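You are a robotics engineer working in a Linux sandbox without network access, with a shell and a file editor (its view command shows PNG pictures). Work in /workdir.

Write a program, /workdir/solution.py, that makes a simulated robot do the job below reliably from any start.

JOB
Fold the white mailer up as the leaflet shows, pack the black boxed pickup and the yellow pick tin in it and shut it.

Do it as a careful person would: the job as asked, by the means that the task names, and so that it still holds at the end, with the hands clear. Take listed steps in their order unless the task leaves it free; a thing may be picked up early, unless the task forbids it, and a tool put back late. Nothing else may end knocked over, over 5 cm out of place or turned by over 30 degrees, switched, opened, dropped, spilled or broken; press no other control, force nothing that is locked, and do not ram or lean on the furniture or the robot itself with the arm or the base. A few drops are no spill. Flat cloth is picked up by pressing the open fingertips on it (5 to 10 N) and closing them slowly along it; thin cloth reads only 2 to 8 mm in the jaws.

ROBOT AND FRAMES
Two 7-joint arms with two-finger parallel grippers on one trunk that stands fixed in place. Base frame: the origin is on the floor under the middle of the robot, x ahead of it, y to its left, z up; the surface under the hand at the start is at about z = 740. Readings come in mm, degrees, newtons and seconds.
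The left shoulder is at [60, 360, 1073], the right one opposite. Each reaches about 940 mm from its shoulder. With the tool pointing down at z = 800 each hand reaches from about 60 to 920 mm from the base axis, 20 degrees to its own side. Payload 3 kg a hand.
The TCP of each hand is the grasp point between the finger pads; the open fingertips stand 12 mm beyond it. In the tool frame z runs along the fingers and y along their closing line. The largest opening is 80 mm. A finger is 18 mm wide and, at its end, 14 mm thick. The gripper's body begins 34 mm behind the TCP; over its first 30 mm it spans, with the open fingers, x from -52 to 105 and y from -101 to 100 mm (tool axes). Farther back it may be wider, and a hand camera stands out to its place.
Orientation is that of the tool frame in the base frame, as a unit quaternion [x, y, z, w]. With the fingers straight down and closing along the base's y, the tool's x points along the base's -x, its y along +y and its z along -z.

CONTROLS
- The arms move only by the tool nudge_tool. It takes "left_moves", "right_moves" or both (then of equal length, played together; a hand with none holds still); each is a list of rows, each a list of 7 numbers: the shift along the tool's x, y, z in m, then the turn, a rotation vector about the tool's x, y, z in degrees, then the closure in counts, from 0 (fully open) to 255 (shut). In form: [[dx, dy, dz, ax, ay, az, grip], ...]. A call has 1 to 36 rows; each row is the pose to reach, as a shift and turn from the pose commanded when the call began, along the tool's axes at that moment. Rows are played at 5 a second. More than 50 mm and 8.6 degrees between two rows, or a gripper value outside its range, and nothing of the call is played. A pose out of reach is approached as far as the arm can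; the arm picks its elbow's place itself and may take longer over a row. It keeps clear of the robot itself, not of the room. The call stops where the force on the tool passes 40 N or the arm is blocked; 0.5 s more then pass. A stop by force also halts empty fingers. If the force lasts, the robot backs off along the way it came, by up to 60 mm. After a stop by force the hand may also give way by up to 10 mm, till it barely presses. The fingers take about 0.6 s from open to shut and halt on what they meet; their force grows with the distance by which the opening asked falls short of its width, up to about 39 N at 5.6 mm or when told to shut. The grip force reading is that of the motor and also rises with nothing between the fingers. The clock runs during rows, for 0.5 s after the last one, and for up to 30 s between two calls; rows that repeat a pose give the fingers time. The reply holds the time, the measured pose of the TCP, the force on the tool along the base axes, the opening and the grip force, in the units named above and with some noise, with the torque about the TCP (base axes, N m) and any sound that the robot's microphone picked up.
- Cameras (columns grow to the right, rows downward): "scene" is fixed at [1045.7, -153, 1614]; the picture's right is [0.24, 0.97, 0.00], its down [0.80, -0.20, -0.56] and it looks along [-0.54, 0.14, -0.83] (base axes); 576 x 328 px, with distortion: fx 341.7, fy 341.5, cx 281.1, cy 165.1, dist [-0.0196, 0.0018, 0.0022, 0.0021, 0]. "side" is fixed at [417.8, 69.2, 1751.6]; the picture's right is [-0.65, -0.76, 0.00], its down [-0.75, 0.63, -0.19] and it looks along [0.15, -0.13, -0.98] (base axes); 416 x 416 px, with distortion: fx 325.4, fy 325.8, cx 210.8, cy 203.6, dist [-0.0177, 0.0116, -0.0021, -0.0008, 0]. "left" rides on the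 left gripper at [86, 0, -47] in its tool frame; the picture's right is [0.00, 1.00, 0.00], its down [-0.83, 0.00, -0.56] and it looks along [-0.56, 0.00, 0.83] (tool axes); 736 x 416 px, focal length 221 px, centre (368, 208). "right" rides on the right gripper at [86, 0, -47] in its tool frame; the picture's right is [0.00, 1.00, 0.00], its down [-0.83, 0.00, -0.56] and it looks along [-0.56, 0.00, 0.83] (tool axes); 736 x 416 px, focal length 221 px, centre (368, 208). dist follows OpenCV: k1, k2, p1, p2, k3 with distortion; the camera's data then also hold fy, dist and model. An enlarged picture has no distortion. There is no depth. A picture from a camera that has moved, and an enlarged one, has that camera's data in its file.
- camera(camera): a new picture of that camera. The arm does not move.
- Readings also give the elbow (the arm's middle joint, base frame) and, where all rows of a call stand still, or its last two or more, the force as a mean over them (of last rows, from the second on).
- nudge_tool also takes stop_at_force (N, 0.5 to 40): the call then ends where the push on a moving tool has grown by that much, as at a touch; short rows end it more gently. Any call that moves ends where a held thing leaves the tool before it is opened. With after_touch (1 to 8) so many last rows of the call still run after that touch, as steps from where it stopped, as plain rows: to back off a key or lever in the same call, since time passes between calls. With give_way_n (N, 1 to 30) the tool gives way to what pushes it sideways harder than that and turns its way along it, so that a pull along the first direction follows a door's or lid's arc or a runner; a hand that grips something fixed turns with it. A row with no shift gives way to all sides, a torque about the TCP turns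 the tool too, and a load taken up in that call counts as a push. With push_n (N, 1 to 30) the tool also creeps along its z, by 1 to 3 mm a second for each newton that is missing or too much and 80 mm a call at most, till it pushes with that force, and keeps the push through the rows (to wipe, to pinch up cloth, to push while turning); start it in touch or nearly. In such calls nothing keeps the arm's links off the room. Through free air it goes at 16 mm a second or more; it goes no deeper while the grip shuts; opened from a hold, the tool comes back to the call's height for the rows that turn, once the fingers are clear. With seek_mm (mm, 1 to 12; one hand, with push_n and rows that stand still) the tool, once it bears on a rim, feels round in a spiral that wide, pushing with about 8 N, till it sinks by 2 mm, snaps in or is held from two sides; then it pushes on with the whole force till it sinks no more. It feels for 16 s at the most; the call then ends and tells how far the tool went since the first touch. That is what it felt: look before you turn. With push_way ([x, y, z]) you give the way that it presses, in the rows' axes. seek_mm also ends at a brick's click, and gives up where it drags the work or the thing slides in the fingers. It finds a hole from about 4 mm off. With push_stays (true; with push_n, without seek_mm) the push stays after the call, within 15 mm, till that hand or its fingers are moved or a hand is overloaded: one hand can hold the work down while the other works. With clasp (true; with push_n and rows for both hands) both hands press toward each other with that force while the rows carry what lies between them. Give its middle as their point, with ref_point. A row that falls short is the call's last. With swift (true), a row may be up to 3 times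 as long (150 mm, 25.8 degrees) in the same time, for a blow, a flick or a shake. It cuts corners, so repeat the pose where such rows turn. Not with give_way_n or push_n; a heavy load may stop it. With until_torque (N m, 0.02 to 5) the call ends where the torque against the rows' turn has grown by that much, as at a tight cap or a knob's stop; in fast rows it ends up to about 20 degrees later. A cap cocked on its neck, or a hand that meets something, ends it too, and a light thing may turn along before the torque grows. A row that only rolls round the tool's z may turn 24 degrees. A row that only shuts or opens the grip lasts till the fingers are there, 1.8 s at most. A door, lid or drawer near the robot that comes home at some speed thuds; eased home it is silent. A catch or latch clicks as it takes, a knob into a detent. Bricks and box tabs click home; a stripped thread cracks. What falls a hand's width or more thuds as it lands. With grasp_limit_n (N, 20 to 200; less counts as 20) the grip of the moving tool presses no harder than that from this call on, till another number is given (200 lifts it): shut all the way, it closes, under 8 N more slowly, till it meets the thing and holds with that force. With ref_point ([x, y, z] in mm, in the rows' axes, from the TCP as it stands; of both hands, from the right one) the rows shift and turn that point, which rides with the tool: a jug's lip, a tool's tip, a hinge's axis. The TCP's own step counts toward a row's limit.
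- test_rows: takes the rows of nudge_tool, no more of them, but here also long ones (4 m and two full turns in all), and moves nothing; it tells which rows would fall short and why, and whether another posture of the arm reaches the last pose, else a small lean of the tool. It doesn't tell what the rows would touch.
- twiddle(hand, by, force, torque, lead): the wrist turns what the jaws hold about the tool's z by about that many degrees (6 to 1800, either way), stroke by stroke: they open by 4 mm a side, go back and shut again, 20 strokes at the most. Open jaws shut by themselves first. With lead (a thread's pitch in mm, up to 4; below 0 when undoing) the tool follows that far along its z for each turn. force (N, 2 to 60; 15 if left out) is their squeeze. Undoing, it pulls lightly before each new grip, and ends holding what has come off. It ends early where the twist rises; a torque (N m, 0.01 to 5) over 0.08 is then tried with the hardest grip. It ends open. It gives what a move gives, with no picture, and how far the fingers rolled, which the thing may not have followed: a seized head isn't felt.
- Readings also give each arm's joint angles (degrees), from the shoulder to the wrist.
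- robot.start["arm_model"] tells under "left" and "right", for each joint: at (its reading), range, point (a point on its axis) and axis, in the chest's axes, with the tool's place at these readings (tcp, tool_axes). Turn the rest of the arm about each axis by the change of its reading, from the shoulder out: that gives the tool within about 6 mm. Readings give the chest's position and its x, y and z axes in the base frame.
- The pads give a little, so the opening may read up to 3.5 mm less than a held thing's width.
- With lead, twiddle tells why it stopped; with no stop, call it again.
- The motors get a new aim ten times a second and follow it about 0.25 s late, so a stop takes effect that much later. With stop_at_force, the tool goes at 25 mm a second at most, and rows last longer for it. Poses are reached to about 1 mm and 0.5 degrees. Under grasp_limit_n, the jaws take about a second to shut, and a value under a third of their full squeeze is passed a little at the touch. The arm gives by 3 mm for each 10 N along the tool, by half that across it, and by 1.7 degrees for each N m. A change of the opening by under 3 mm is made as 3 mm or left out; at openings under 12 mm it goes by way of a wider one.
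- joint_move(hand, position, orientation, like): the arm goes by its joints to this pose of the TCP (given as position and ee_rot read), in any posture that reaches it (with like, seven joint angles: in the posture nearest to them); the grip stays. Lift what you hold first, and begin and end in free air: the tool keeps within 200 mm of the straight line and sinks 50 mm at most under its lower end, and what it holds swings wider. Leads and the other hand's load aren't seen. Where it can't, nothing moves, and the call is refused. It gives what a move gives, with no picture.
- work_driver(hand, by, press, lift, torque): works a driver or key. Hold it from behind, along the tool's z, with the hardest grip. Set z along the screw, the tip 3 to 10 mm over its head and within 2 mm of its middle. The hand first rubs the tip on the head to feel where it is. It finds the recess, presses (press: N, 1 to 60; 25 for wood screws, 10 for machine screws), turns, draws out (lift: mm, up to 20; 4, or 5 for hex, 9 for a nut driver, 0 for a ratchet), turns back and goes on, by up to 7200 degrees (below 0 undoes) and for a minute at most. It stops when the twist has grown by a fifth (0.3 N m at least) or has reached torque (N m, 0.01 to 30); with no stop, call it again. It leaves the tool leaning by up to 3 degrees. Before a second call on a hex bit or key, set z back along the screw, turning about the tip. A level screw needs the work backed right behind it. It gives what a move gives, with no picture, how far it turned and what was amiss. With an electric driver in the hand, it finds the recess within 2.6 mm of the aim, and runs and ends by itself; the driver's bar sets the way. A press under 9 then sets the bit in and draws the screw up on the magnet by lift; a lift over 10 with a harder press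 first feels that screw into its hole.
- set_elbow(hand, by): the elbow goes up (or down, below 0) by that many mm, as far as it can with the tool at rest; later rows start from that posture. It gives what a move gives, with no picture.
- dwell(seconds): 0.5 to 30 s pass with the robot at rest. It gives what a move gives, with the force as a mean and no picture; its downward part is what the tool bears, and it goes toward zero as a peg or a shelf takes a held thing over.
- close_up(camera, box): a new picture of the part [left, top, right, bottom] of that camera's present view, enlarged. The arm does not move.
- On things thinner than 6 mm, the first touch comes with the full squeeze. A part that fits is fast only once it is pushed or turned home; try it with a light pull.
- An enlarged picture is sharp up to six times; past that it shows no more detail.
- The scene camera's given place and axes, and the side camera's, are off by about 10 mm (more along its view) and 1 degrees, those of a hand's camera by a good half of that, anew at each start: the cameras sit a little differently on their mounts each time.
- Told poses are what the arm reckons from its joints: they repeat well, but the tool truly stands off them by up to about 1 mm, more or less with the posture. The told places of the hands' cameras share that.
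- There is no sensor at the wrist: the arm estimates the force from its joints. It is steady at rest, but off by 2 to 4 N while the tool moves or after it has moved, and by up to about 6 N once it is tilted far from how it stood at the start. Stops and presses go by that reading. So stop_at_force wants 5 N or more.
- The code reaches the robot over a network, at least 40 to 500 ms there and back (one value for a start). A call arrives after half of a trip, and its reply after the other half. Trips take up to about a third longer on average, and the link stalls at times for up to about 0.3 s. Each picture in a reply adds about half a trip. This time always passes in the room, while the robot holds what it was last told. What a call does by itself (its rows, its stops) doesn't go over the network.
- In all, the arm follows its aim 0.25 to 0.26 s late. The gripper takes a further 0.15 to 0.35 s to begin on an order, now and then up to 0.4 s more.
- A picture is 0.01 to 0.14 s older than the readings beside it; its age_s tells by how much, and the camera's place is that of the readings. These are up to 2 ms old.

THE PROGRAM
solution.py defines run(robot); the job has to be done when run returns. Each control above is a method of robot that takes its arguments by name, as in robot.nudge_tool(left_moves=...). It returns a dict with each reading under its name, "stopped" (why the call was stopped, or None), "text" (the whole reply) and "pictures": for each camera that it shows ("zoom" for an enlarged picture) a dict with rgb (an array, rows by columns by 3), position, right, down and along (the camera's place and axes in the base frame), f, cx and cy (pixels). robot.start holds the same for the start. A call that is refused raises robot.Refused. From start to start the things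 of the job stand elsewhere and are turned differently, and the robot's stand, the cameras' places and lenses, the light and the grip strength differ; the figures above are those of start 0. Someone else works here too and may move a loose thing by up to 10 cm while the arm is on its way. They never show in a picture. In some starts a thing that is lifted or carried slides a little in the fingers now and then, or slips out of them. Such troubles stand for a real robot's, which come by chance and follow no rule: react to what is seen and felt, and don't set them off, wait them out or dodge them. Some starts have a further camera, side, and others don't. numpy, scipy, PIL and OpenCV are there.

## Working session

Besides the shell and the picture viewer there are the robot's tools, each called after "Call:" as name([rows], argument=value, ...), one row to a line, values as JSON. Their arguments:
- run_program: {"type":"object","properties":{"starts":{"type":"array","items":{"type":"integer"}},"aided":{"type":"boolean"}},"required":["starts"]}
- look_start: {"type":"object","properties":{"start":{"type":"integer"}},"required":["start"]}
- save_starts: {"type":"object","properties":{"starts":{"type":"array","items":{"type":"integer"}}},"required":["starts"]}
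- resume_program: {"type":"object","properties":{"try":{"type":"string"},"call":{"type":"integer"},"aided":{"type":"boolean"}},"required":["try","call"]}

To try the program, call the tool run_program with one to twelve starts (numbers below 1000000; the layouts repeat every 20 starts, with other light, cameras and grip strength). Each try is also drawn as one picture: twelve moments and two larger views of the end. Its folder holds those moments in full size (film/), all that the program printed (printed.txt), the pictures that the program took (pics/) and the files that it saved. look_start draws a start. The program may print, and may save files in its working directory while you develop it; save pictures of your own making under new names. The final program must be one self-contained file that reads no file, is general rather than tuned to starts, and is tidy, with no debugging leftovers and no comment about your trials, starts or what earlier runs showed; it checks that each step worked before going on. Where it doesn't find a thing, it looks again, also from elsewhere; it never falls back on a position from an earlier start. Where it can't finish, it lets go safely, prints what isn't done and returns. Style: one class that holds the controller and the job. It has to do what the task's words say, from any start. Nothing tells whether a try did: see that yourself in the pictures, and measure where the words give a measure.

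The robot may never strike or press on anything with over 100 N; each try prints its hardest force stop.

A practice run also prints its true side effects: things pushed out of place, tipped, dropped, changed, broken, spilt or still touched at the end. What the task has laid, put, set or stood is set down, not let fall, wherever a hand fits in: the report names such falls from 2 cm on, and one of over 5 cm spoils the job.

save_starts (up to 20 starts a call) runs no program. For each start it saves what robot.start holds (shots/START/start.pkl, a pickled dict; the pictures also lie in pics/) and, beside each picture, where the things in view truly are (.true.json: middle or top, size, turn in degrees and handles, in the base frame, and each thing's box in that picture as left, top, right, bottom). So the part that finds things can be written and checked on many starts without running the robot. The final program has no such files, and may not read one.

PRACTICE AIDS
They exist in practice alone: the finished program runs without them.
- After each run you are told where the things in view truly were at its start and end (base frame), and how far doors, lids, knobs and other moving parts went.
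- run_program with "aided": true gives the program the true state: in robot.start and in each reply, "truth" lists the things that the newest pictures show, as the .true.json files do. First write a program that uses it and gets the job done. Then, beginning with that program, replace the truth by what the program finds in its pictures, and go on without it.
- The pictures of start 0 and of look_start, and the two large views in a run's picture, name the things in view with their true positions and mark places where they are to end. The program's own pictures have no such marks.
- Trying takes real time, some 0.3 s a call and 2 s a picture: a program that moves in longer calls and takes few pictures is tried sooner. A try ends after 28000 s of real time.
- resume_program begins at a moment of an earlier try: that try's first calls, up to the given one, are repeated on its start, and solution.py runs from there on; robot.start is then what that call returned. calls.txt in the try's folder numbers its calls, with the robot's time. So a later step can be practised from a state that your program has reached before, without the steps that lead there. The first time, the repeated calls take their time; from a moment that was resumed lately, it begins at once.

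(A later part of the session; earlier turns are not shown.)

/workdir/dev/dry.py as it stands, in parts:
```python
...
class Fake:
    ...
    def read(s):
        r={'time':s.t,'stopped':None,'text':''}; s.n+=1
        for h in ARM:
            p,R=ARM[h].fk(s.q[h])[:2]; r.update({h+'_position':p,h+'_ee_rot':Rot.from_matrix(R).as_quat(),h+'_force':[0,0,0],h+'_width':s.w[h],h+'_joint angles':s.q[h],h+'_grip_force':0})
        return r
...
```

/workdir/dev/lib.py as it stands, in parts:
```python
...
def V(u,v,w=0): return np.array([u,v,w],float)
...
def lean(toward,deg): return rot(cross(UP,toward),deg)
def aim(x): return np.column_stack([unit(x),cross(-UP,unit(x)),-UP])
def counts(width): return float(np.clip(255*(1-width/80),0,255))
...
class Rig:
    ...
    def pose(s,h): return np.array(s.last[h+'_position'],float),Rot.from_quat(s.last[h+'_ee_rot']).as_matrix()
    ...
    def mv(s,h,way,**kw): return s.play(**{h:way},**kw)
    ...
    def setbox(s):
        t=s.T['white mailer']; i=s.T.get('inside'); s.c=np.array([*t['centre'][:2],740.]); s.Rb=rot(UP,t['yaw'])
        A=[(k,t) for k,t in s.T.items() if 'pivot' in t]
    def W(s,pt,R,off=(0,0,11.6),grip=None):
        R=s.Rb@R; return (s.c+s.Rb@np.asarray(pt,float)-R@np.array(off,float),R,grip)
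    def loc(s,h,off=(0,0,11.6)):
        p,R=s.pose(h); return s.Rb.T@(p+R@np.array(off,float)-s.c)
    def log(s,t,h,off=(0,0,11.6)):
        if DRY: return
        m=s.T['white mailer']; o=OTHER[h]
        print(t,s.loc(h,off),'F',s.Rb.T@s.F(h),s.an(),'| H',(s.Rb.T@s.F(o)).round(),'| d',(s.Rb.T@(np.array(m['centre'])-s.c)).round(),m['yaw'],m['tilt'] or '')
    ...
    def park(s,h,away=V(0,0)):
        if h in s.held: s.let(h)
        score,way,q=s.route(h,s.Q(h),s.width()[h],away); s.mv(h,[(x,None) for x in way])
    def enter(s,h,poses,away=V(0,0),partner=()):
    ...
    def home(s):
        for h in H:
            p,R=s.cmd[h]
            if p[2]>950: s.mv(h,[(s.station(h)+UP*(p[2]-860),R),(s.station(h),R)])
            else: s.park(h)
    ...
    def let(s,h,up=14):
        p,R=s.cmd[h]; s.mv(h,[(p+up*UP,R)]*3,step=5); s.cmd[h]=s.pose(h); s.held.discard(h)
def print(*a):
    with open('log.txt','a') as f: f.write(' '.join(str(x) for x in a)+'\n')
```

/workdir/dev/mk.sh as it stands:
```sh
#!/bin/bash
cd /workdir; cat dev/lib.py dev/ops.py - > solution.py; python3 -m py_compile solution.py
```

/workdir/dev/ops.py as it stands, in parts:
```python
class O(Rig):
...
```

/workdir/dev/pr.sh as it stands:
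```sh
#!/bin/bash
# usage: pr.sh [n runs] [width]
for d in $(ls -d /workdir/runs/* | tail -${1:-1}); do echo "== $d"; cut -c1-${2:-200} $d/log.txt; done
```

```bash
cd /workdir && sh dev/pr.sh 1 170
```

```text
== /workdir/runs/049_start8
# front1
enter left mark 46 slack 46 sw 22
press [-48.2   3.5   3.6] F [-6.6 -0.5 19.6]  | H [-1. -1.  2.] | d [0. 0. 1.] -94.0 
enter right mark 32 slack 15 sw 24
  jm dev 60 low 810 [ -3.  11.   0. 141.  -0.  28.  -2.] [-73.  32.  67. 137. -49.  40. -55.]
w0 1.7 edge 0.8 [  47.6 -114.4    1.5] F [-0.3 -0.5  1.6]  | H [-4. -0. 19.] | d [0. 0. 1.] -94.0 
STOP stopped in row 3 (left hand): the force on the tool passed its limit at 40 N (the readings are from after the 
```

```bash
cd /workdir
cat >> dev/ops.py <<'E'
    def curl(s,h,o,e,L,x,push=12,turn=18,squeeze=8,again=True):
        "one finger holds the card behind the crease at o, the other raises the flap of length L"
        R0=aim(x); sg=np.sign(R0[:,1]@e); Wd=L+12
        def T(pt,phi,width):
            return s.W(pt,lean(-e,phi)@R0,V(0,-sg*(width/2+13.5),11.6),counts(width))
        off=lambda w:V(0,-sg*(w/2+13.5),11.6)
        P=o-21.5*e+TH*UP; a0=-1.7
        s.enter(h,[T(P+10*UP,a0,Wd),T(P,turn,Wd)])
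        s.mv(h,[T(P-3*UP,a0,Wd)],step=2,stop_at_force=6)
        def go(rows,**kw):
            R=s.cmd[h][1]; s.mv(h,rows,push_n=push,push_way=[float(k) for k in R.T@-UP],**kw)
        def lg(t): s.log(t+' w=%.1f g=%.0f'%(s.last[h+'_width'],s.last[h+'_grip_force']),h,off(s.last[h+'_width']))
        p,R=s.cmd[h]; go([(p,R)]*3); lg('down')
        p,R=s.cmd[h]; Wd-=squeeze; go([(p,R,counts(Wd))]*5); lg('close')
        for a in(5,10,turn):
            P=s.loc(h,off(Wd)); go([T(P,a,Wd)]*2,astep=1.5); lg('turn%d'%a)
        if again:
            for k in(4,4):
                P=s.loc(h,off(Wd)); Wd-=k; go([T(P,a,Wd)]*5); lg('more')
        p,R=s.cmd[h]; s.mv(h,[(p+6*UP,R,counts(Wd+12))]*4,step=3); s.cmd[h]=s.pose(h); lg('free')
        s.park(h)
E
sh dev/mk.sh <<'EOF'
def run(robot):
    b=O(robot); b.setbox(); b.home()
    for a in(('right',V(30,-54),V(0,-1),58.5,V(1,0)),('right',V(147.3,0),V(1,0),63.4,V(0,-1)),('left',V(-147.3,0),V(-1,0),63.4,V(0,-1)),('left',V(-77.4,175),V(-1,0),49.1,V(0,-1))):
        print('#',a[1])
        try: b.curl(*a)
        except RuntimeError as e: b.cmd[a[0]]=b.pose(a[0]); b.let(a[0]); b.park(a[0])
        b.setbox()
EOF
N=999 python3 dev/dry.py 8
```

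```text
8 t=106 calls=51 
   # [ 30. -54.   0.] 
   enter right mark 45 slack 21 sw 24 
     jm dev 50 low 817 [ -3.  11.   1. 141.  -0.  28.  -2.] [-71.  28.  65. 139. -47.  36. -55.] 
   # [147.3   0.    0. ] 
   enter right mark 43 slack 19 sw 26 
   # [-147.3    0.     0. ] 
   enter left mark 45 slack 31 sw 19 
   # [-77.4 175.    0. ] 
   enter left mark 45 slack 52 sw 19 9
```

Call:
run_program(starts=[8], aided=true)

```text
start 8: the program ran to its end; ended at 99 s after 50 calls; force stops 0; side effects: none; picture: runs/050_start8/film.png
truly, at the start (base frame, mm): white mailer middle [393.0, -78.0, 741.0], turned -94.0 degrees; black boxed pickup middle [467.0, 215.0, 749.0], turned 5.0 degrees; white mailer inside top [397.0, -78.0, 743.0], turned -94.0 degrees; yellow pick tin middle [498.0, -447.0, 748.0], turned -68.0 degrees; white mailer left back ear middle [482.0, 25.0, 741.0], turned to 0.0 degrees (shut 90.0, open 0.0); white mailer left inner wall middle [405.0, 105.0, 741.0], turned to 0.0 degrees (shut 90.0, open 0.0); white mailer right inner wall middle [380.0, -261.0, 741.0], turned to 0.0 degrees (shut 90.0, open 0.0); white mailer left wall top middle [403.0, 73.0, 741.0], turned to 0.0 degrees (shut 90.0, open 0.0); white mailer right back ear middle [467.0, -192.0, 741.0], turned to 0.0 degrees (shut 90.0, open 0.0); white mailer left lid wing middle [565.0, 9.0, 741.0], turned to 0.0 degrees (shut 90.0, open 0.0); white mailer left outer wall middle [401.0, 40.0, 741.0], turned to -0.0 degrees (shut 90.0, open 0.0); white mailer right wall top middle [382.0, -229.0, 741.0], turned to 0.0 degrees (shut 90.0, open 0.0); white mailer right lid wing middle [552.0, -188.0, 741.0], turned to 0.0 degrees (shut 90.0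, open 0.0); white mailer right outer wall middle [385.0, -196.0, 741.0], turned to -0.0 degrees (shut 90.0, open 0.0); white mailer left front ear middle [318.0, 36.0, 741.0], turned to -0.0 degrees (shut 90.0, open 0.0); white mailer back wall middle [476.0, -84.0, 741.0], turned to -0.0 degrees (shut 90.0, open 0.0)
truly, at the end (base frame, mm): white mailer middle [400.0, -95.0, 742.0], turned -94.0 degrees; black boxed pickup middle [467.0, 215.0, 749.0], turned 5.0 degrees; white mailer inside top [404.0, -95.0, 743.0], turned -94.0 degrees; yellow pick tin middle [498.0, -447.0, 748.0], turned -68.0 degrees; white mailer right lid wing middle [558.0, -205.0, 742.0], turned to 0.1 degrees (shut 90.0, open 0.0); white mailer left inner wall middle [413.0, 88.0, 742.0], turned to 0.3 degrees (shut 90.0, open 0.0); white mailer right back ear middle [473.0, -209.0, 742.0], turned to 0.1 degrees (shut 90.0, open 0.0); white mailer right inner wall middle [386.0, -277.0, 742.0], turned to -0.1 degrees (shut 90.0, open 0.0); white mailer left wall top middle [411.0, 56.0, 742.0], turned to -0.1 degrees (shut 90.0, open 0.0); white mailer left back ear middle [490.0, 7.0, 742.0], turned to 0.1 degrees (shut 90.0, open 0.0); white mailer right wall top middle [388.0, -245.0, 742.0], turned to 0.2 degrees (shut 90.0, open 0.0); white mailer left lid wing middle [572.0, -9.0, 743.0], turned to 5.1 degrees (shut 90.0, open 0.0); white mailer right outer wall middle [391.0, -212.0, 742.0], turned to 0.0 degrees (shut 90.0, open 0.0); white mailer left outer wall middle [408.0, 23.0, 742.0], turned to 0.0 degrees (shut 90.0, open 0.0); white mailer lid middle [565.0, -107.0, 742.0], turned to 0.0 degrees (shut 90.0, open 0.0); white mailer tuck flap middle [643.0, -113.0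, 742.0], turned to 0.0 degrees (shut 90.0, open 0.0)
truly, parts that move: white mailer left back ear turns from 90 (shut) to 0 (open) degrees: 0 at the start, 0 to 0.1 on the way, 0.1 at the end; white mailer left inner wall turns from 90 (shut) to 0 (open) degrees: 0 at the start, -0.2 to 14.4 on the way, 0.3 at the end; white mailer right inner wall turns from 90 (shut) to 0 (open) degrees: 0 at the start, -0.1 to 14.1 on the way, -0.1 at the end; white mailer left wall top turns from 90 (shut) to 0 (open) degrees: 0 at the start, -0.2 to 13 on the way, -0.1 at the end; white mailer right back ear turns from 90 (shut) to 0 (open) degrees: 0 at the start, 0 to 0.1 on the way, 0.1 at the end; white mailer left lid wing turns from 90 (shut) to 0 (open) degrees: 0 at the start, 0 to 14.5 on the way, 5.1 at the end; white mailer left outer wall turns from 90 (shut) to 0 (open) degrees: -0 at the start, -0.1 to 0.1 on the way, 0 at the end; white mailer right wall top turns from 90 (shut) to 0 (open) degrees: 0 at the start, 0 to 13.3 on the way, 0.2 at the end
```

```bash
cd /workdir && sh dev/pr.sh 1 170 | sed 's/| H \[[^]]*\]//'
```

```text
== /workdir/runs/050_start8
# [ 30. -54.   0.]
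enter right mark 45 slack 21 sw 24
  jm dev 50 low 817 [ -3.  11.   0. 141.  -0.  28.  -2.] [-71.  28.  65. 139. -47.  36. -55.]
down w=69.9 g=0 [ 30.2 -32.3   3.5] F [ 1.8 -1.2  9.8]   | d [0. 0. 1.] -94.0 
close w=63.7 g=2 [ 30.1 -35.4   3.6] F [ 2.4 -1.1 10.1]   | d [-0.  1.  1.] -94.0 
turn5 w=62.7 g=0 [ 29.9 -35.2   2.7] F [ 2.3  0.5 14.2] FW=0.8  | d [-0.  1.  1.] -94.0 
turn10 w=62.4 g=0 [ 29.8 -35.3   2.2] F [ 3.6  1.  14.9] FW=0.8  | d [-0.  1.  1.] -94.0 
turn18 w=62.1 g=0 [ 29.7 -35.2   2.1] F [ 1.8 -0.9 14.8] FW=0.8  | d [-0.  1.  1.] -94.0 
more w=57.7 g=0 [ 29.9 -36.    2.7] F [ 3.4 -0.9 11.2] FW=0.8  | d [0. 0. 1.] -94.0 
more w=53.8 g=0 [ 29.8 -36.3   2.5] F [ 2.9 -3.4 11.8] FW=0.8  | d [0. 0. 1.] -94.0 
free w=66.6 g=0 [ 29.5 -31.1   3.4] F [ 1.4 -0.4  5.6] FW=0.8  | d [-0.  5.  1.] -94.0 
# [147.3   0.    0. ]
enter right mark 44 slack 19 sw 28
down w=75.7 g=0 [125.7  -0.2   3.6] F [ 1.  -0.9 11.7] FW=0.8  | d [0. 0. 1.] -94.0 
close w=68.9 g=4 [128.9  -0.2   3.6] F [ 1.9 -0.9 12.4] FW=0.8  | d [1. 0. 2.] -94.0 
turn5 w=68.6 g=3 [128.9  -0.4   2.6] F [ 3.7 -2.3 15.7] FW=0.8 RIW=3.6 RWT=3.7  | d [1. 0. 2.] -94.0 
turn10 w=68.1 g=2 [128.9  -0.4   2.4] F [ 0.4 -3.3 13.4] FW=0.8 RIW=7.1 RWT=7.5  | d [1. 0. 1.] -94.0 
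turn18 w=67.1 g=0 [128.8  -0.5   2. ] F [ 2.2 -3.7 14.7] FW=0.8 RIW=12 RWT=13  | d [1. 0. 1.] -94.0 
more w=65.8 g=8 [129.    0.1   2.6] F [ 3.7 -4.1 12.9] FW=0.8 RIW=14 RWT=13  | d [0. 0. 1.] -94.0 
more w=58.8 g=0 [130.   -0.2   2.4] F [ 2.7 -3.1 12. ] FW=0.8  | d [-11.   1.   2.] -95.0 
free w=71.8 g=0 [123.4   0.3   3.6] F [-1.6 -0.2  1.7] FW=0.8  | d [-17.   3.   2.] -95.0 
# [-147.3    0.     0. ]
enter left mark 45 slack 31 sw 19
down w=74.9 g=0 [-126.     0.5    3.9] F [-2.9 -0.9 13.2] FW=0.8  | d [0. 0. 1.] -95.0 
close w=69.4 g=4 [-128.9    0.7    3.9] F [-3.3 -1.6 13.5] FW=0.8  | d [-1. -0.  1.] -95.0 
turn5 w=69.2 g=3 [-128.6    0.5    3. ] F [-4.5 -2.5 13.7] FW=0.8 LIW=3.6 LWT=3.8  | d [-1. -0.  1.] -95.0 
turn10 w=68.6 g=2 [-128.8    0.8    2.2] F [-6.7 -0.5 14. ] FW=0.8 LIW=7.0 LWT=7.3  | d [-1. -0.  1.] -95.0 
turn18 w=67.9 g=0 [-128.4    0.7    2.1] F [-3.2 -1.  16.5] FW=0.8 LIW=12 LWT=13  | d [0. 0. 1.] -95.0 
more w=66.0 g=9 [-129.2    1.     3. ] F [-4.3  1.1 11.1] FW=0.8 LIW=14 LWT=12  | d [0. 0. 1.] -95.0 
more w=58.8 g=0 [-130.3    0.3    2.8] F [-3.2 -2.5 12.5] FW=0.7 LIW=1.0  | d [24.  3.  2.] -93.0 
free w=71.8 g=0 [-124.    -0.6    3.4] F [ 0.5 -0.3 -0.4] FW=0.7  | d [31.  1.  2.] -94.0 
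# [-77.4 175.    0. ]
enter left mark 45 slack 50 sw 20
down w=60.3 g=0 [-55.9 175.1   4. ] F [-1.2 -3.1 11.3] FW=0.7  | d [0. 0. 2.] -94.0 
close w=55.4 g=7 [-58.2 175.7   3.7] F [-2.5 -1.7 14.4] FW=0.7  | d [-1.  1.  2.] -94.0 
turn5 w=55.4 g=6 [-57.9 175.9   3. ] F [-1.3 -3.7 11.6] FW=0.7 LLW=7.5  | d [-1.  1.  2.] -94.0 
turn10 w=55.1 g=5 [-57.5 176.2   2. ] F [-2.5 -4.6 14. ] FW=0.7 LLW=14  | d [-1.  1.  2.] -94.0 
turn18 w=52.5 g=0 [-57.5 176.4   2.4] F [-0.9 -1.4 14.4] FW=0.7 LLW=5.1  | d [-1.  1.  2.] -94.0 
more w=48.9 g=0 [-58.3 176.4   2.7] F [-2.6 -0.5 11. ] FW=0.7 LLW=5.1  | d [-1.  1.  2.] -94.0 
more w=43.9 g=0 [-59.1 176.4   2.8] F [-3.3 -0.4 12. ] FW=0.7 LLW=5.1  | d [-2.  1.  2.] -94.0 
free w=56.4 g=0 [-54.8 177.2   3.5] F [-1.4  2.2  5. ] FW=0.7 LLW=5.1  | d [2. 2. 2.] -94.0 
```

```bash
cd /workdir
python3 - <<'E'
s=open('dev/ops.py').read()
a=s.index("    def curl(")
s=s[:a]+'''    def curl(s,h,o,e,L,x,push=13,turn=19,squeeze=11,passes=2):
        "one finger holds the card behind the crease at o, the other raises the flap of length L"
        R0=aim(x); sg=np.sign(R0[:,1]@e); W0=L+12
        def T(pt,phi,width):
            return s.W(pt,lean(-e,phi)@R0,V(0,-sg*(width/2+13.5),11.6),counts(width))
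        off=lambda w:V(0,-sg*(w/2+13.5),11.6)
        a0=-1.7
        def go(rows,**kw):
            R=s.cmd[h][1]; s.mv(h,rows,push_n=push,push_way=[float(k) for k in R.T@-UP],**kw)
        def lg(t): s.log(t+' w=%.1f g=%.0f'%(s.last[h+'_width'],s.last[h+'_grip_force']),h,off(s.last[h+'_width']))
        for i in range(passes):
            P=o-22.5*e+TH*UP
            if i==0: s.enter(h,[T(P+10*UP,a0,W0),T(P,turn,W0)])
            else: s.setbox(); s.mv(h,[T(P+6*UP,a0,W0)])
            s.mv(h,[T(P-3*UP,a0,W0)],step=2,stop_at_force=6)
            p,R=s.cmd[h]; go([(p,R)]*3)
            p,R=s.cmd[h]; Wd=W0-squeeze; go([(p,R,counts(Wd))]*5); lg('close')
            for a in(10,turn):
                P=s.loc(h,off(Wd)); go([T(P,a,Wd)]*2,astep=1.5); lg('turn%d'%a)
            P=s.loc(h,off(Wd)); go([T(P,7,Wd)]*2,astep=3); lg('back')
            P=s.loc(h,off(Wd)); s.mv(h,[T(P+6*UP,3,Wd)]*2+[T(P+6*UP,3,Wd)[:2]+(counts(W0),)]*4,step=3,astep=2); s.cmd[h]=s.pose(h); lg('free')
        s.park(h)
'''
open('dev/ops.py','w').write(s)
E
sh dev/mk.sh <<'EOF'
def run(robot):
    b=O(robot); b.setbox(); b.home()
    for a in(('right',V(30,-54),V(0,-1),58.5,V(1,0)),('right',V(147.3,0),V(1,0),63.4,V(0,-1)),('left',V(-147.3,0),V(-1,0),63.4,V(0,-1)),('left',V(0,217),V(0,1),53,V(-1,0))):
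        print('#',a[1])
        try: b.curl(*a)
        except RuntimeError as e: b.cmd[a[0]]=b.pose(a[0]); b.let(a[0]); b.park(a[0])
        b.setbox()
EOF
N=999 python3 dev/dry.py 1
```

```text
1 t=156 calls=75 
   # [ 30. -54.   0.] 
   enter right mark 45 slack 42 sw 19 
   # [147.3   0.    0. ] 
   enter right mark 45 slack 34 sw 21 
   # [-147.3    0.     0. ] 
   enter left mark 44 slack 20 sw 29 
     jm dev 76 low 797 [ -2.  13.  -1. 138.   1.  29.  -4.] [-76.  37.  68. 135. -52.  43.  35.] 
   # [  0. 217.   0.] 
   enter left mark 45 slack 48 sw 21 9
```

Call:
run_program(starts=[1], aided=true)

```text
start 1: the program ran to its end; ended at 158 s after 74 calls; force stops 0; side effects: none; picture: runs/051_start1/film.png
truly, at the start (base frame, mm): white mailer middle [405.0, 94.0, 741.0], turned -86.0 degrees; black boxed pickup middle [483.0, 349.0, 749.0], turned -71.0 degrees; white mailer inside top [409.0, 94.0, 743.0], turned -86.0 degrees; yellow pick tin middle [458.0, -303.0, 748.0], turned -120.0 degrees; white mailer right back ear middle [494.0, -9.0, 741.0], turned to 0.0 degrees (shut 90.0, open 0.0); white mailer left inner wall middle [393.0, 276.0, 741.0], turned to 0.0 degrees (shut 90.0, open 0.0); white mailer right lid wing middle [577.0, 6.0, 741.0], turned to 0.0 degrees (shut 90.0, open 0.0); white mailer left back ear middle [480.0, 207.0, 741.0], turned to 0.0 degrees (shut 90.0, open 0.0); white mailer right inner wall middle [417.0, -89.0, 741.0], turned to 0.0 degrees (shut 90.0, open 0.0); white mailer left wall top middle [395.0, 244.0, 741.0], turned to 0.0 degrees (shut 90.0, open 0.0); white mailer right wall top middle [415.0, -57.0, 741.0], turned to 0.0 degrees (shut 90.0, open 0.0); white mailer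 left outer wall middle [397.0, 211.0, 741.0], turned to -0.0 degrees (shut 90.0, open 0.0); white mailer right outer wall middle [413.0, -24.0, 741.0], turned to -0.0 degrees (shut 90.0, open 0.0); white mailer left lid wing middle [564.0, 203.0, 741.0], turned to 0.0 degrees (shut 90.0, open 0.0); white mailer back wall middle [488.0, 99.0, 741.0], turned to -0.0 degrees (shut 90.0, open 0.0); white mailer left front ear middle [316.0, 196.0, 741.0], turned to -0.0 degrees (shut 90.0, open 0.0)
truly, at the end (base frame, mm): white mailer middle [402.0, 94.0, 742.0], turned -86.0 degrees; black boxed pickup middle [483.0, 349.0, 749.0], turned -71.0 degrees; white mailer inside top [406.0, 94.0, 743.0], turned -86.0 degrees; yellow pick tin middle [458.0, -303.0, 748.0], turned -120.0 degrees; white mailer right inner wall middle [414.0, -89.0, 742.0], turned to 0.8 degrees (shut 90.0, open 0.0); white mailer left lid wing middle [562.0, 203.0, 742.0], turned to 0.1 degrees (shut 90.0, open 0.0); white mailer left back ear middle [477.0, 208.0, 742.0], turned to 0.0 degrees (shut 90.0, open 0.0); white mailer left inner wall middle [391.0, 277.0, 742.0], turned to 0.7 degrees (shut 90.0, open 0.0); white mailer right back ear middle [491.0, -9.0, 742.0], turned to 0.0 degrees (shut 90.0, open 0.0); white mailer right wall top middle [412.0, -56.0, 742.0], turned to 0.7 degrees (shut 90.0, open 0.0); white mailer right lid wing middle [574.0, 6.0, 742.0], turned to 0.0 degrees (shut 90.0, open 0.0); white mailer left wall top middle [393.0, 245.0, 742.0], turned to 0.6 degrees (shut 90.0, open 0.0); white mailer right outer wall middle [410.0, -24.0, 742.0], turned to 0.0 degrees (shut 90.0, open 0.0); white mailer left outer wall middle [395.0, 212.0, 742.0], turned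 to 0.0 degrees (shut 90.0, open 0.0); white mailer lid middle [568.0, 105.0, 742.0], turned to 0.0 degrees (shut 90.0, open 0.0); white mailer right front ear middle [328.0, -20.0, 742.0], turned to 0.0 degrees (shut 90.0, open 0.0)
truly, parts that move: white mailer right back ear turns from 90 (shut) to 0 (open) degrees: 0 at the start, 0 to 0 on the way, 0 at the end; white mailer left inner wall turns from 90 (shut) to 0 (open) degrees: 0 at the start, -0.3 to 12.6 on the way, 0.7 at the end; white mailer right lid wing turns from 90 (shut) to 0 (open) degrees: 0 at the start, 0 to 0 on the way, 0 at the end; white mailer left back ear turns from 90 (shut) to 0 (open) degrees: 0 at the start, 0 to 0 on the way, 0 at the end; white mailer right inner wall turns from 90 (shut) to 0 (open) degrees: 0 at the start, -0.3 to 13.1 on the way, 0.8 at the end; white mailer left wall top turns from 90 (shut) to 0 (open) degrees: 0 at the start, 0 to 13.1 on the way, 0.6 at the end; white mailer right wall top turns from 90 (shut) to 0 (open) degrees: 0 at the start, 0 to 13.1 on the way, 0.7 at the end; white mailer left outer wall turns from 90 (shut) to 0 (open) degrees: -0 at the start, -0 to 0.1 on the way, 0 at the end
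```

```bash
cd /workdir && sh dev/pr.sh 1 170 | sed 's/| H \[[^]]*\]//'
```

```text
== /workdir/runs/051_start1
# [ 30. -54.   0.]
enter right mark 45 slack 42 sw 19
close w=61.4 g=6 [ 29.2 -36.1   3.6] F [ 2.1 -1.6 12.3]   | d [0. 2. 1.] -86.0 
turn10 w=60.8 g=3 [ 29.2 -36.1   2.1] F [ 2.  -3.2 16.6] FW=12  | d [0. 2. 1.] -86.0 
turn19 w=59.0 g=0 [ 29.3 -36.2   1.9] F [ 2.9 -1.2 16.2]   | d [0. 2. 1.] -86.0 
back w=59.8 g=0 [ 29.2 -36.2   2.4] F [3.  1.8 9.1]   | d [0. 2. 1.] -86.0 
free w=69.9 g=0 [ 30.1 -31.8   3.4] F [ 0.9  0.7 -0.3]   | d [1. 2. 2.] -86.0 
close w=61.6 g=7 [ 29.  -35.8   3.6] F [ 2.9 -0.4 13.7]   | d [-1.  2.  2.] -86.0 
turn10 w=61.1 g=4 [ 29.2 -35.8   1.7] F [ 4.7 -2.2 14.9] FW=12  | d [-1.  2.  1.] -86.0 
turn19 w=59.0 g=0 [ 29.2 -35.9   2. ] F [ 3. -0. 15.]   | d [-1.  2.  1.] -86.0 
back w=59.8 g=0 [ 29.2 -36.1   2.4] F [2.3 1.1 8.7]   | d [-1.  2.  1.] -86.0 
free w=70.7 g=0 [ 29.7 -32.1   3.5] F [ 0.6  0.6 -0.1]   | d [-1.  2.  2.] -86.0 
# [147.3   0.    0. ]
enter right mark 45 slack 35 sw 21
close w=65.8 g=4 [129.    0.3   3.8] F [ 0.9 -1.8 13.3]   | d [-3.  0.  2.] -86.0 
turn10 w=65.5 g=3 [128.9   0.3   1.8] F [ 5.  -2.4 16.2] RIW=6.2 RWT=6.5  | d [-3.  0.  2.] -86.0 
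turn19 w=63.7 g=0 [128.9   0.9   1.9] F [ 3.1 -2.1 15.9]   | d [-3.  0.  1.] -86.0 
back w=64.7 g=0 [128.9   0.4   2.6] F [0.2 1.7 8.9]   | d [-3.  0.  1.] -86.0 
free w=75.7 g=0 [124.7  -0.    3.9] F [0.7 1.1 0.1]   | d [-2.  0.  2.] -86.0 
close w=66.6 g=8 [129.8   0.8   3.8] F [ 4.6  1.1 12.4]   | d [-1.  0.  2.] -86.0 
turn10 w=66.0 g=6 [129.8   0.9   2.2] F [ 8.7 -2.6 17.7] RIW=6.5 RWT=6.2  | d [-1.  0.  1.] -86.0 
turn19 w=65.0 g=2 [129.4   1.    1.9] F [ 5.8 -3.4 16.8] RIW=13 RWT=13  | d [-1.  1.  1.] -86.0 
back w=65.8 g=6 [129.2   1.1   2.7] F [2.5 1.5 9.5] RIW=5.6 RWT=5.4  | d [-2.  1.  1.] -86.0 
free w=75.4 g=0 [125.5   0.3   4.4] F [ 2.  -0.1 -0.7] RIW=0.8 RWT=0.7  | d [-3.  1.  2.] -86.0 
# [-147.3    0.     0. ]
enter left mark 45 slack 19 sw 17
close w=64.7 g=2 [-129.6   -0.7    3.3] F [ 0.  -3.9 14.7] RIW=0.8 RWT=0.7  | d [ 3. -0.  2.] -86.0 
turn10 w=64.2 g=2 [-129.8   -0.5    1.7] F [-0.6 -7.5 16.5] LIW=5.7 LWT=6.3 RIW=0.8 RWT=0.7  | d [ 3. -0.  2.] -86.0 
turn19 w=63.2 g=0 [-129.7   -0.3    1.6] F [-2.2 -6.1 16.3] RIW=0.8 RWT=0.7  | d [ 3. -0.  2.] -86.0 
back w=64.0 g=0 [-129.5   -0.     2.4] F [ 0.1 -2.6 10.1] RIW=0.8 RWT=0.7  | d [3. 1. 1.] -86.0 
free w=74.9 g=0 [-125.4    0.3    4.6] F [ 0.  -0.9 -0.3] RIW=0.8 RWT=0.7  | d [2. 1. 2.] -86.0 
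close w=66.3 g=5 [-129.2   -0.3    3.6] F [-3.1 -2.2 16.7] RIW=0.8 RWT=0.7  | d [ 2. -0.  2.] -86.0 
turn10 w=65.8 g=3 [-129.5   -0.3    1.8] F [-3.3 -4.4 15.8] LIW=6.3 LWT=6.4 RIW=0.8 RWT=0.7  | d [ 2. -0.  2.] -86.0 
turn19 w=64.7 g=0 [-129.6   -0.     1.4] F [-5.6 -4.8 17.3] LIW=13 LWT=13 RIW=0.8 RWT=0.7  | d [ 2. -0.  2.] -87.0 
back w=65.8 g=4 [-129.1   -0.     2.5] F [-1.1 -1.9  9.8] LIW=5.4 LWT=5.6 RIW=0.8 RWT=0.7  | d [ 2. -0.  2.] -86.0 
free w=75.9 g=0 [-125.4   -0.2    4.4] F [-0.3 -0.8  0.5] LIW=0.8 LWT=0.6 RIW=0.8 RWT=0.7  | d [ 2. -0.  2.] -86.0 
# [  0. 217.   0.]
enter left mark 45 slack 49 sw 21
close w=54.6 g=2 [ -0.  200.4   3.3] F [-2.9 -2.7 12.9] LIW=0.8 LWT=0.6 RIW=0.8 RWT=0.7  | d [-0. -2.  2.] -86.0 
turn10 w=54.3 g=0 [ -0.  200.2   1.5] F [-3.3 -2.5 16.2] LIW=0.8 LWT=0.6 RIW=0.8 RWT=0.7  | d [-0. -2.  2.] -86.0 
turn19 w=53.8 g=0 [ -0.2 200.3   1.7] F [-2.5 -3.  14.6] LIW=0.8 LWT=0.6 RIW=0.8 RWT=0.7  | d [-0. -2.  2.] -86.0 
back w=54.3 g=0 [  0.2 200.3   2. ] F [-4.4 -2.2 11.7] LIW=0.8 LWT=0.6 RIW=0.8 RWT=0.7  | d [-0. -2.  2.] -86.0 
free w=65.0 g=0 [  0.3 194.9   2.8] F [-0.3  0.3  3.4] LIW=0.8 LWT=0.6 RIW=0.8 RWT=0.7  | d [ 1. -4.  2.] -86.0 
close w=54.6 g=2 [  0.5 200.    3.1] F [-2.3 -4.6 12.7] LIW=0.8 LWT=0.6 RIW=0.8 RWT=0.7 TF=0.6  | d [-0. -2.  2.] -86.0 
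turn10 w=54.3 g=1 [  0.3 200.    1.4] F [-2.6 -5.1 14.1] LIW=0.8 LWT=0.6 RIW=0.8 RWT=0.7 TF=0.6  | d [-0. -2.  2.] -86.0 
turn19 w=53.6 g=0 [  0.3 200.2   1.5] F [-1.7 -3.1 16.5] LIW=0.8 LWT=0.6 RIW=0.8 RWT=0.7 TF=0.6  | d [-0. -2.  2.] -86.0 
back w=53.8 g=0 [  0.4 200.3   1.9] F [ 1.  -3.5 11.9] LIW=0.8 LWT=0.6 RIW=0.8 RWT=0.7 TF=0.6  | d [-0. -2.  2.] -86.0 
free w=65.0 g=0 [ -0.3 194.5   3. ] F [-0.2 -1.   2.6] LIW=0.8 LWT=0.6 RIW=0.8 RWT=0.7 TF=0.6  | d [-0. -4.  2.] -86.0 
```

```bash
cd /workdir
python3 - <<'E'
s=open('dev/ops.py').read()
a=s.index("    def curl(")
s=s[:a]+'''    def curl(s,h,o,e,L,x,variants,turn=19):
        "one finger holds the card behind the crease at o, the other raises the flap of length L"
        R0=aim(x); sg=np.sign(R0[:,1]@e); W0=L+12
        def T(pt,phi,width):
            return s.W(pt,lean(-e,phi)@R0,V(0,-sg*(width/2+13.5),11.6),counts(width))
        off=lambda w:V(0,-sg*(w/2+13.5),11.6)
        def go(rows,**kw):
            R=s.cmd[h][1]; s.mv(h,rows,push_n=push,push_way=[float(k) for k in R.T@-UP],**kw)
        def lg(t): s.log(t+' w=%.1f g=%.0f'%(s.last[h+'_width'],s.last[h+'_grip_force']),h,off(s.last[h+'_width']))
        for i,(push,a0,squeeze,more,astep) in enumerate(variants):
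            P=o-22.5*e+TH*UP; print(variants[i])
            if i==0: s.enter(h,[T(P+10*UP,a0,W0),T(P,turn,W0)])
            else: s.setbox(); s.mv(h,[T(P+6*UP,a0,W0)])
            s.mv(h,[T(P-3*UP,a0,W0)],step=2,stop_at_force=6)
            p,R=s.cmd[h]; go([(p,R)]*3)
            p,R=s.cmd[h]; Wd=W0-squeeze; go([(p,R,counts(Wd))]*5); lg('close')
            if more:
                P=s.loc(h,off(Wd)); go([T(P,2,Wd)]*2,astep=astep)
                p,R=s.cmd[h]; Wd-=more; go([(p,R,counts(Wd))]*5); lg('more')
            P=s.loc(h,off(Wd)); go([T(P,turn,Wd)]*2,astep=astep); lg('turn')
            P=s.loc(h,off(Wd)); go([T(P,9,Wd)]*2,astep=3)
            P=s.loc(h,off(Wd)); s.mv(h,[T(P+6*UP,6,Wd)]*2+[T(P+6*UP,6,Wd)[:2]+(counts(W0+4),)]*4,step=3,astep=2); s.cmd[h]=s.pose(h); lg('free')
        s.park(h)
'''
open('dev/ops.py','w').write(s)
E
sh dev/mk.sh <<'EOF'
def run(robot):
    b=O(robot); b.setbox(); b.home()
    A=(13,-1.7,11,0,4); B=(18,-1.2,13,0,4); C=(16,-1.7,10,3.5,3)
    for a in(('right',V(30,-54),V(0,-1),58.5,V(1,0),[A,B,C]),('right',V(147.3,0),V(1,0),63.4,V(0,-1),[B,B]),('left',V(-147.3,0),V(-1,0),63.4,V(0,-1),[C,C]),('left',V(0,217),V(0,1),53,V(-1,0),[B,C])):
        print('#',a[1])
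        try: b.curl(*a)
        except RuntimeError as e: b.cmd[a[0]]=b.pose(a[0]); b.let(a[0]); b.park(a[0])
        b.setbox(); b.angle={}
EOF

```

```text
(no output)
```

Call:
run_program(starts=[1], aided=true)

```text
start 1: the program ran to its end; ended at 148 s after 71 calls; force stops 1, the hardest at 40 N; side effects: none; picture: runs/052_start1/film.png
truly, at the start (base frame, mm): white mailer middle [405.0, 94.0, 741.0], turned -86.0 degrees; black boxed pickup middle [483.0, 349.0, 749.0], turned -71.0 degrees; white mailer inside top [409.0, 94.0, 743.0], turned -86.0 degrees; yellow pick tin middle [458.0, -303.0, 748.0], turned -120.0 degrees; white mailer right back ear middle [494.0, -9.0, 741.0], turned to 0.0 degrees (shut 90.0, open 0.0); white mailer left inner wall middle [393.0, 276.0, 741.0], turned to 0.0 degrees (shut 90.0, open 0.0); white mailer right lid wing middle [577.0, 6.0, 741.0], turned to 0.0 degrees (shut 90.0, open 0.0); white mailer left back ear middle [480.0, 207.0, 741.0], turned to 0.0 degrees (shut 90.0, open 0.0); white mailer right inner wall middle [417.0, -89.0, 741.0], turned to 0.0 degrees (shut 90.0, open 0.0); white mailer left wall top middle [395.0, 244.0, 741.0], turned to 0.0 degrees (shut 90.0, open 0.0); white mailer right wall top middle [415.0, -57.0, 741.0], turned to 0.0 degrees (shut 90.0, open 0.0); white mailer left outer wall middle [397.0, 211.0, 741.0], turned to -0.0 degrees (shut 90.0, open 0.0); white mailer right outer wall middle [413.0, -24.0, 741.0], turned to -0.0 degrees (shut 90.0, open 0.0); white mailer left lid wing middle [564.0, 203.0, 741.0], turned to 0.0 degrees (shut 90.0, open 0.0); white mailer back wall middle [488.0, 99.0, 741.0], turned to -0.0 degrees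 (shut 90.0, open 0.0); white mailer left front ear middle [316.0, 196.0, 741.0], turned to -0.0 degrees (shut 90.0, open 0.0)
truly, at the end (base frame, mm): white mailer middle [401.0, 109.0, 742.0], turned -87.0 degrees; black boxed pickup middle [483.0, 349.0, 749.0], turned -71.0 degrees; white mailer inside top [405.0, 109.0, 743.0], turned -87.0 degrees; yellow pick tin middle [458.0, -303.0, 748.0], turned -120.0 degrees; white mailer left lid wing middle [563.0, 215.0, 742.0], turned to 0.1 degrees (shut 90.0, open 0.0); white mailer right inner wall middle [410.0, -74.0, 742.0], turned to 0.5 degrees (shut 90.0, open 0.0); white mailer left inner wall middle [393.0, 292.0, 742.0], turned to 0.3 degrees (shut 90.0, open 0.0); white mailer left back ear middle [478.0, 221.0, 742.0], turned to 0.1 degrees (shut 90.0, open 0.0); white mailer right lid wing middle [572.0, 18.0, 742.0], turned to 0.1 degrees (shut 90.0, open 0.0); white mailer right back ear middle [488.0, 4.0, 742.0], turned to 0.1 degrees (shut 90.0, open 0.0); white mailer right wall top middle [408.0, -42.0, 742.0], turned to 0.3 degrees (shut 90.0, open 0.0); white mailer left wall top middle [394.0, 260.0, 742.0], turned to 0.2 degrees (shut 90.0, open 0.0); white mailer right outer wall middle [407.0, -9.0, 742.0], turned to 0.0 degrees (shut 90.0, open 0.0); white mailer left outer wall middle [396.0, 227.0, 742.0], turned to 0.0 degrees (shut 90.0, open 0.0); white mailer lid middle [567.0, 116.0, 742.0], turned to 0.0 degrees (shut 90.0, open 0.0); white mailer tuck flap middle [644.0, 120.0, 745.0], turned to 8.6 degrees (shut 90.0, open 0.0)
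truly, parts that move: white mailer right back ear turns from 90 (shut) to 0 (open) degrees: 0 at the start, 0 to 0.1 on the way, 0.1 at the end; white mailer left inner wall turns from 90 (shut) to 0 (open) degrees: 0 at the start, -0.4 to 13.3 on the way, 0.3 at the end; white mailer right lid wing turns from 90 (shut) to 0 (open) degrees: 0 at the start, 0 to 0.1 on the way, 0.1 at the end; white mailer left back ear turns from 90 (shut) to 0 (open) degrees: 0 at the start, 0 to 0.1 on the way, 0.1 at the end; white mailer right inner wall turns from 90 (shut) to 0 (open) degrees: 0 at the start, -0.5 to 13 on the way, 0.5 at the end; white mailer left wall top turns from 90 (shut) to 0 (open) degrees: 0 at the start, 0 to 11.4 on the way, 0.2 at the end; white mailer right wall top turns from 90 (shut) to 0 (open) degrees: 0 at the start, 0 to 11.7 on the way, 0.3 at the end; white mailer left outer wall turns from 90 (shut) to 0 (open) degrees: -0 at the start, -0.1 to 0.1 on the way, 0 at the end
```

```bash
cd /workdir && sh dev/pr.sh 1 170 | sed 's/| H \[[^]]*\]//'
```

```text
== /workdir/runs/052_start1
# [ 30. -54.   0.]
(13, -1.7, 11, 0, 4)
enter right mark 45 slack 42 sw 19
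close w=60.8 g=4 [ 29.1 -35.5   3.6] F [ 2.2 -1.7 11.9]   | d [0. 3. 1.] -86.0 
turn w=59.0 g=0 [ 29.1 -35.5   1.4] F [ 1.7  2.4 19.7]   | d [0. 3. 1.] -86.0 
free w=74.6 g=0 [ 29.9 -30.    3.6] F [0.7 1.5 1.5]   | d [0. 4. 1.] -86.0 
(18, -1.2, 13, 0, 4)
close w=59.8 g=9 [ 28.6 -36.7   3.7] F [ 5.3 -1.5 16.7]   | d [-1.  3.  1.] -86.0 
STOP stopped in row 3 (right hand): the force on the tool passed its limit at 40 N (the readings are from after the
# [147.3   0.    0. ]
(18, -1.2, 13, 0, 4)
enter right mark 45 slack 35 sw 17
close w=64.7 g=10 [130.    0.6   3.4] F [ 5.  -1.6 17.5] FW=0.6 RIW=-0.5 RWT=0.6  | d [-3.  0.  2.] -86.0 
turn w=63.7 g=7 [129.4   0.8   1.1] F [ 6.1 -6.3 26.1] FW=0.6 RIW=12 RWT=11  | d [-3.  0.  1.] -86.0 
free w=79.3 g=0 [124.3   1.3   3. ] F [3.2 0.1 4.4] FW=0.6 RIW=0.6  | d [-11.   2.   1.] -86.0 
(18, -1.2, 13, 0, 4)
close w=65.5 g=10 [129.5  -0.7   3.4] F [ 4.5 -1.1 17.8] FW=0.6 RWT=0.8  | d [-3.  0.  1.] -86.0 
turn w=64.2 g=6 [128.6  -0.1   1.1] F [ 7.1 -4.  29.4] FW=0.6 RIW=13 RWT=12  | d [-3.  1.  1.] -86.0 
free w=79.0 g=0 [123.4  -0.3   3.2] F [2.3 1.6 5.4] FW=0.6 RIW=0.5  | d [-10.   3.   1.] -87.0 
# [-147.3    0.     0. ]
(16, -1.7, 10, 3.5, 3)
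enter left mark 45 slack 20 sw 19
  jm dev 54 low 818 [ -2.  13.  -1. 138.   1.  29.  -4.] [-69.  31.  60. 133. -42.  39.  25.]
close w=67.1 g=8 [-129.8    0.3    3.5] F [-5.1 -2.6 18.3] FW=0.6 RIW=0.5  | d [0. 1. 1.] -87.0 
more w=66.0 g=14 [-130.3    0.5    2.9] F [-6.4 -3.5 15.2] FW=0.6 LIW=2.0 LWT=1.8 RIW=0.5  | d [1. 1. 1.] -87.0 
turn w=64.7 g=9 [-130.6    0.6    1.4] F [-7.1 -6.4 24.8] FW=0.6 LIW=13 LWT=11 RIW=0.5  | d [1. 1. 1.] -87.0 
free w=79.3 g=0 [-123.5   -0.2    3.6] F [-0.7 -0.9  1. ] FW=0.6 RIW=0.5  | d [3. 1. 2.] -87.0 
(16, -1.7, 10, 3.5, 3)
close w=67.1 g=8 [-129.4    0.6    3.7] F [-5.4 -2.3 14.9] FW=0.5 RIW=0.5  | d [-0. -1.  1.] -87.0 
more w=65.8 g=14 [-130.5    0.9    2.9] F [-6.7 -2.6 15.6] FW=0.5 LIW=2.1 LWT=1.9 RIW=0.5  | d [ 1. -1.  1.] -87.0 
turn w=64.5 g=9 [-129.9    0.8    1.1] F [-5.9 -2.7 24.7] FW=0.5 LIW=13 LWT=11 RIW=0.5  | d [ 1. -0.  2.] -87.0 
free w=79.8 g=0 [-122.9   -0.1    3.6] F [-0.8 -1.1 -0.1] FW=0.5 RIW=0.5  | d [ 3. -1.  2.] -87.0 
# [  0. 217.   0.]
(18, -1.2, 13, 0, 4)
enter left mark 45 slack 48 sw 21
close w=53.0 g=6 [  0.2 201.4   3. ] F [-3.8 -4.8 17.6] RIW=0.5  | d [-0. -2.  2.] -87.0 
turn w=51.2 g=0 [  0.1 201.5   0.7] F [-4.1 -2.4 21.1] RIW=0.5 TF=1.1  | d [ 1. -2.  2.] -87.0 
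free w=68.1 g=0 [  0.4 195.7   2.4] F [-1.5  2.   7.7] RIW=0.5 TF=1.1  | d [ 1. -7.  2.] -87.0 
(16, -1.7, 10, 3.5, 3)
close w=56.4 g=5 [  0.7 196.8   3.2] F [-3.6 -5.6 18.1] RIW=0.5 TF=0.6  | d [-0. -3.  2.] -88.0 
more w=54.6 g=11 [  0.7 198.6   2.5] F [-0.5 -3.9 16.5] RIW=0.5 TF=5.2  | d [-0. -3.  2.] -87.0 
turn w=53.6 g=7 [  0.8 198.8   1. ] F [-2.1 -2.1 19.6] RIW=0.5 TF=24  | d [-0. -2.  2.] -87.0 
free w=68.4 g=0 [ -0.1 193.1   2.6] F [1.6 1.  5.7] RIW=0.5 TF=8.6  | d [-0. -8.  2.] -87.0 
```

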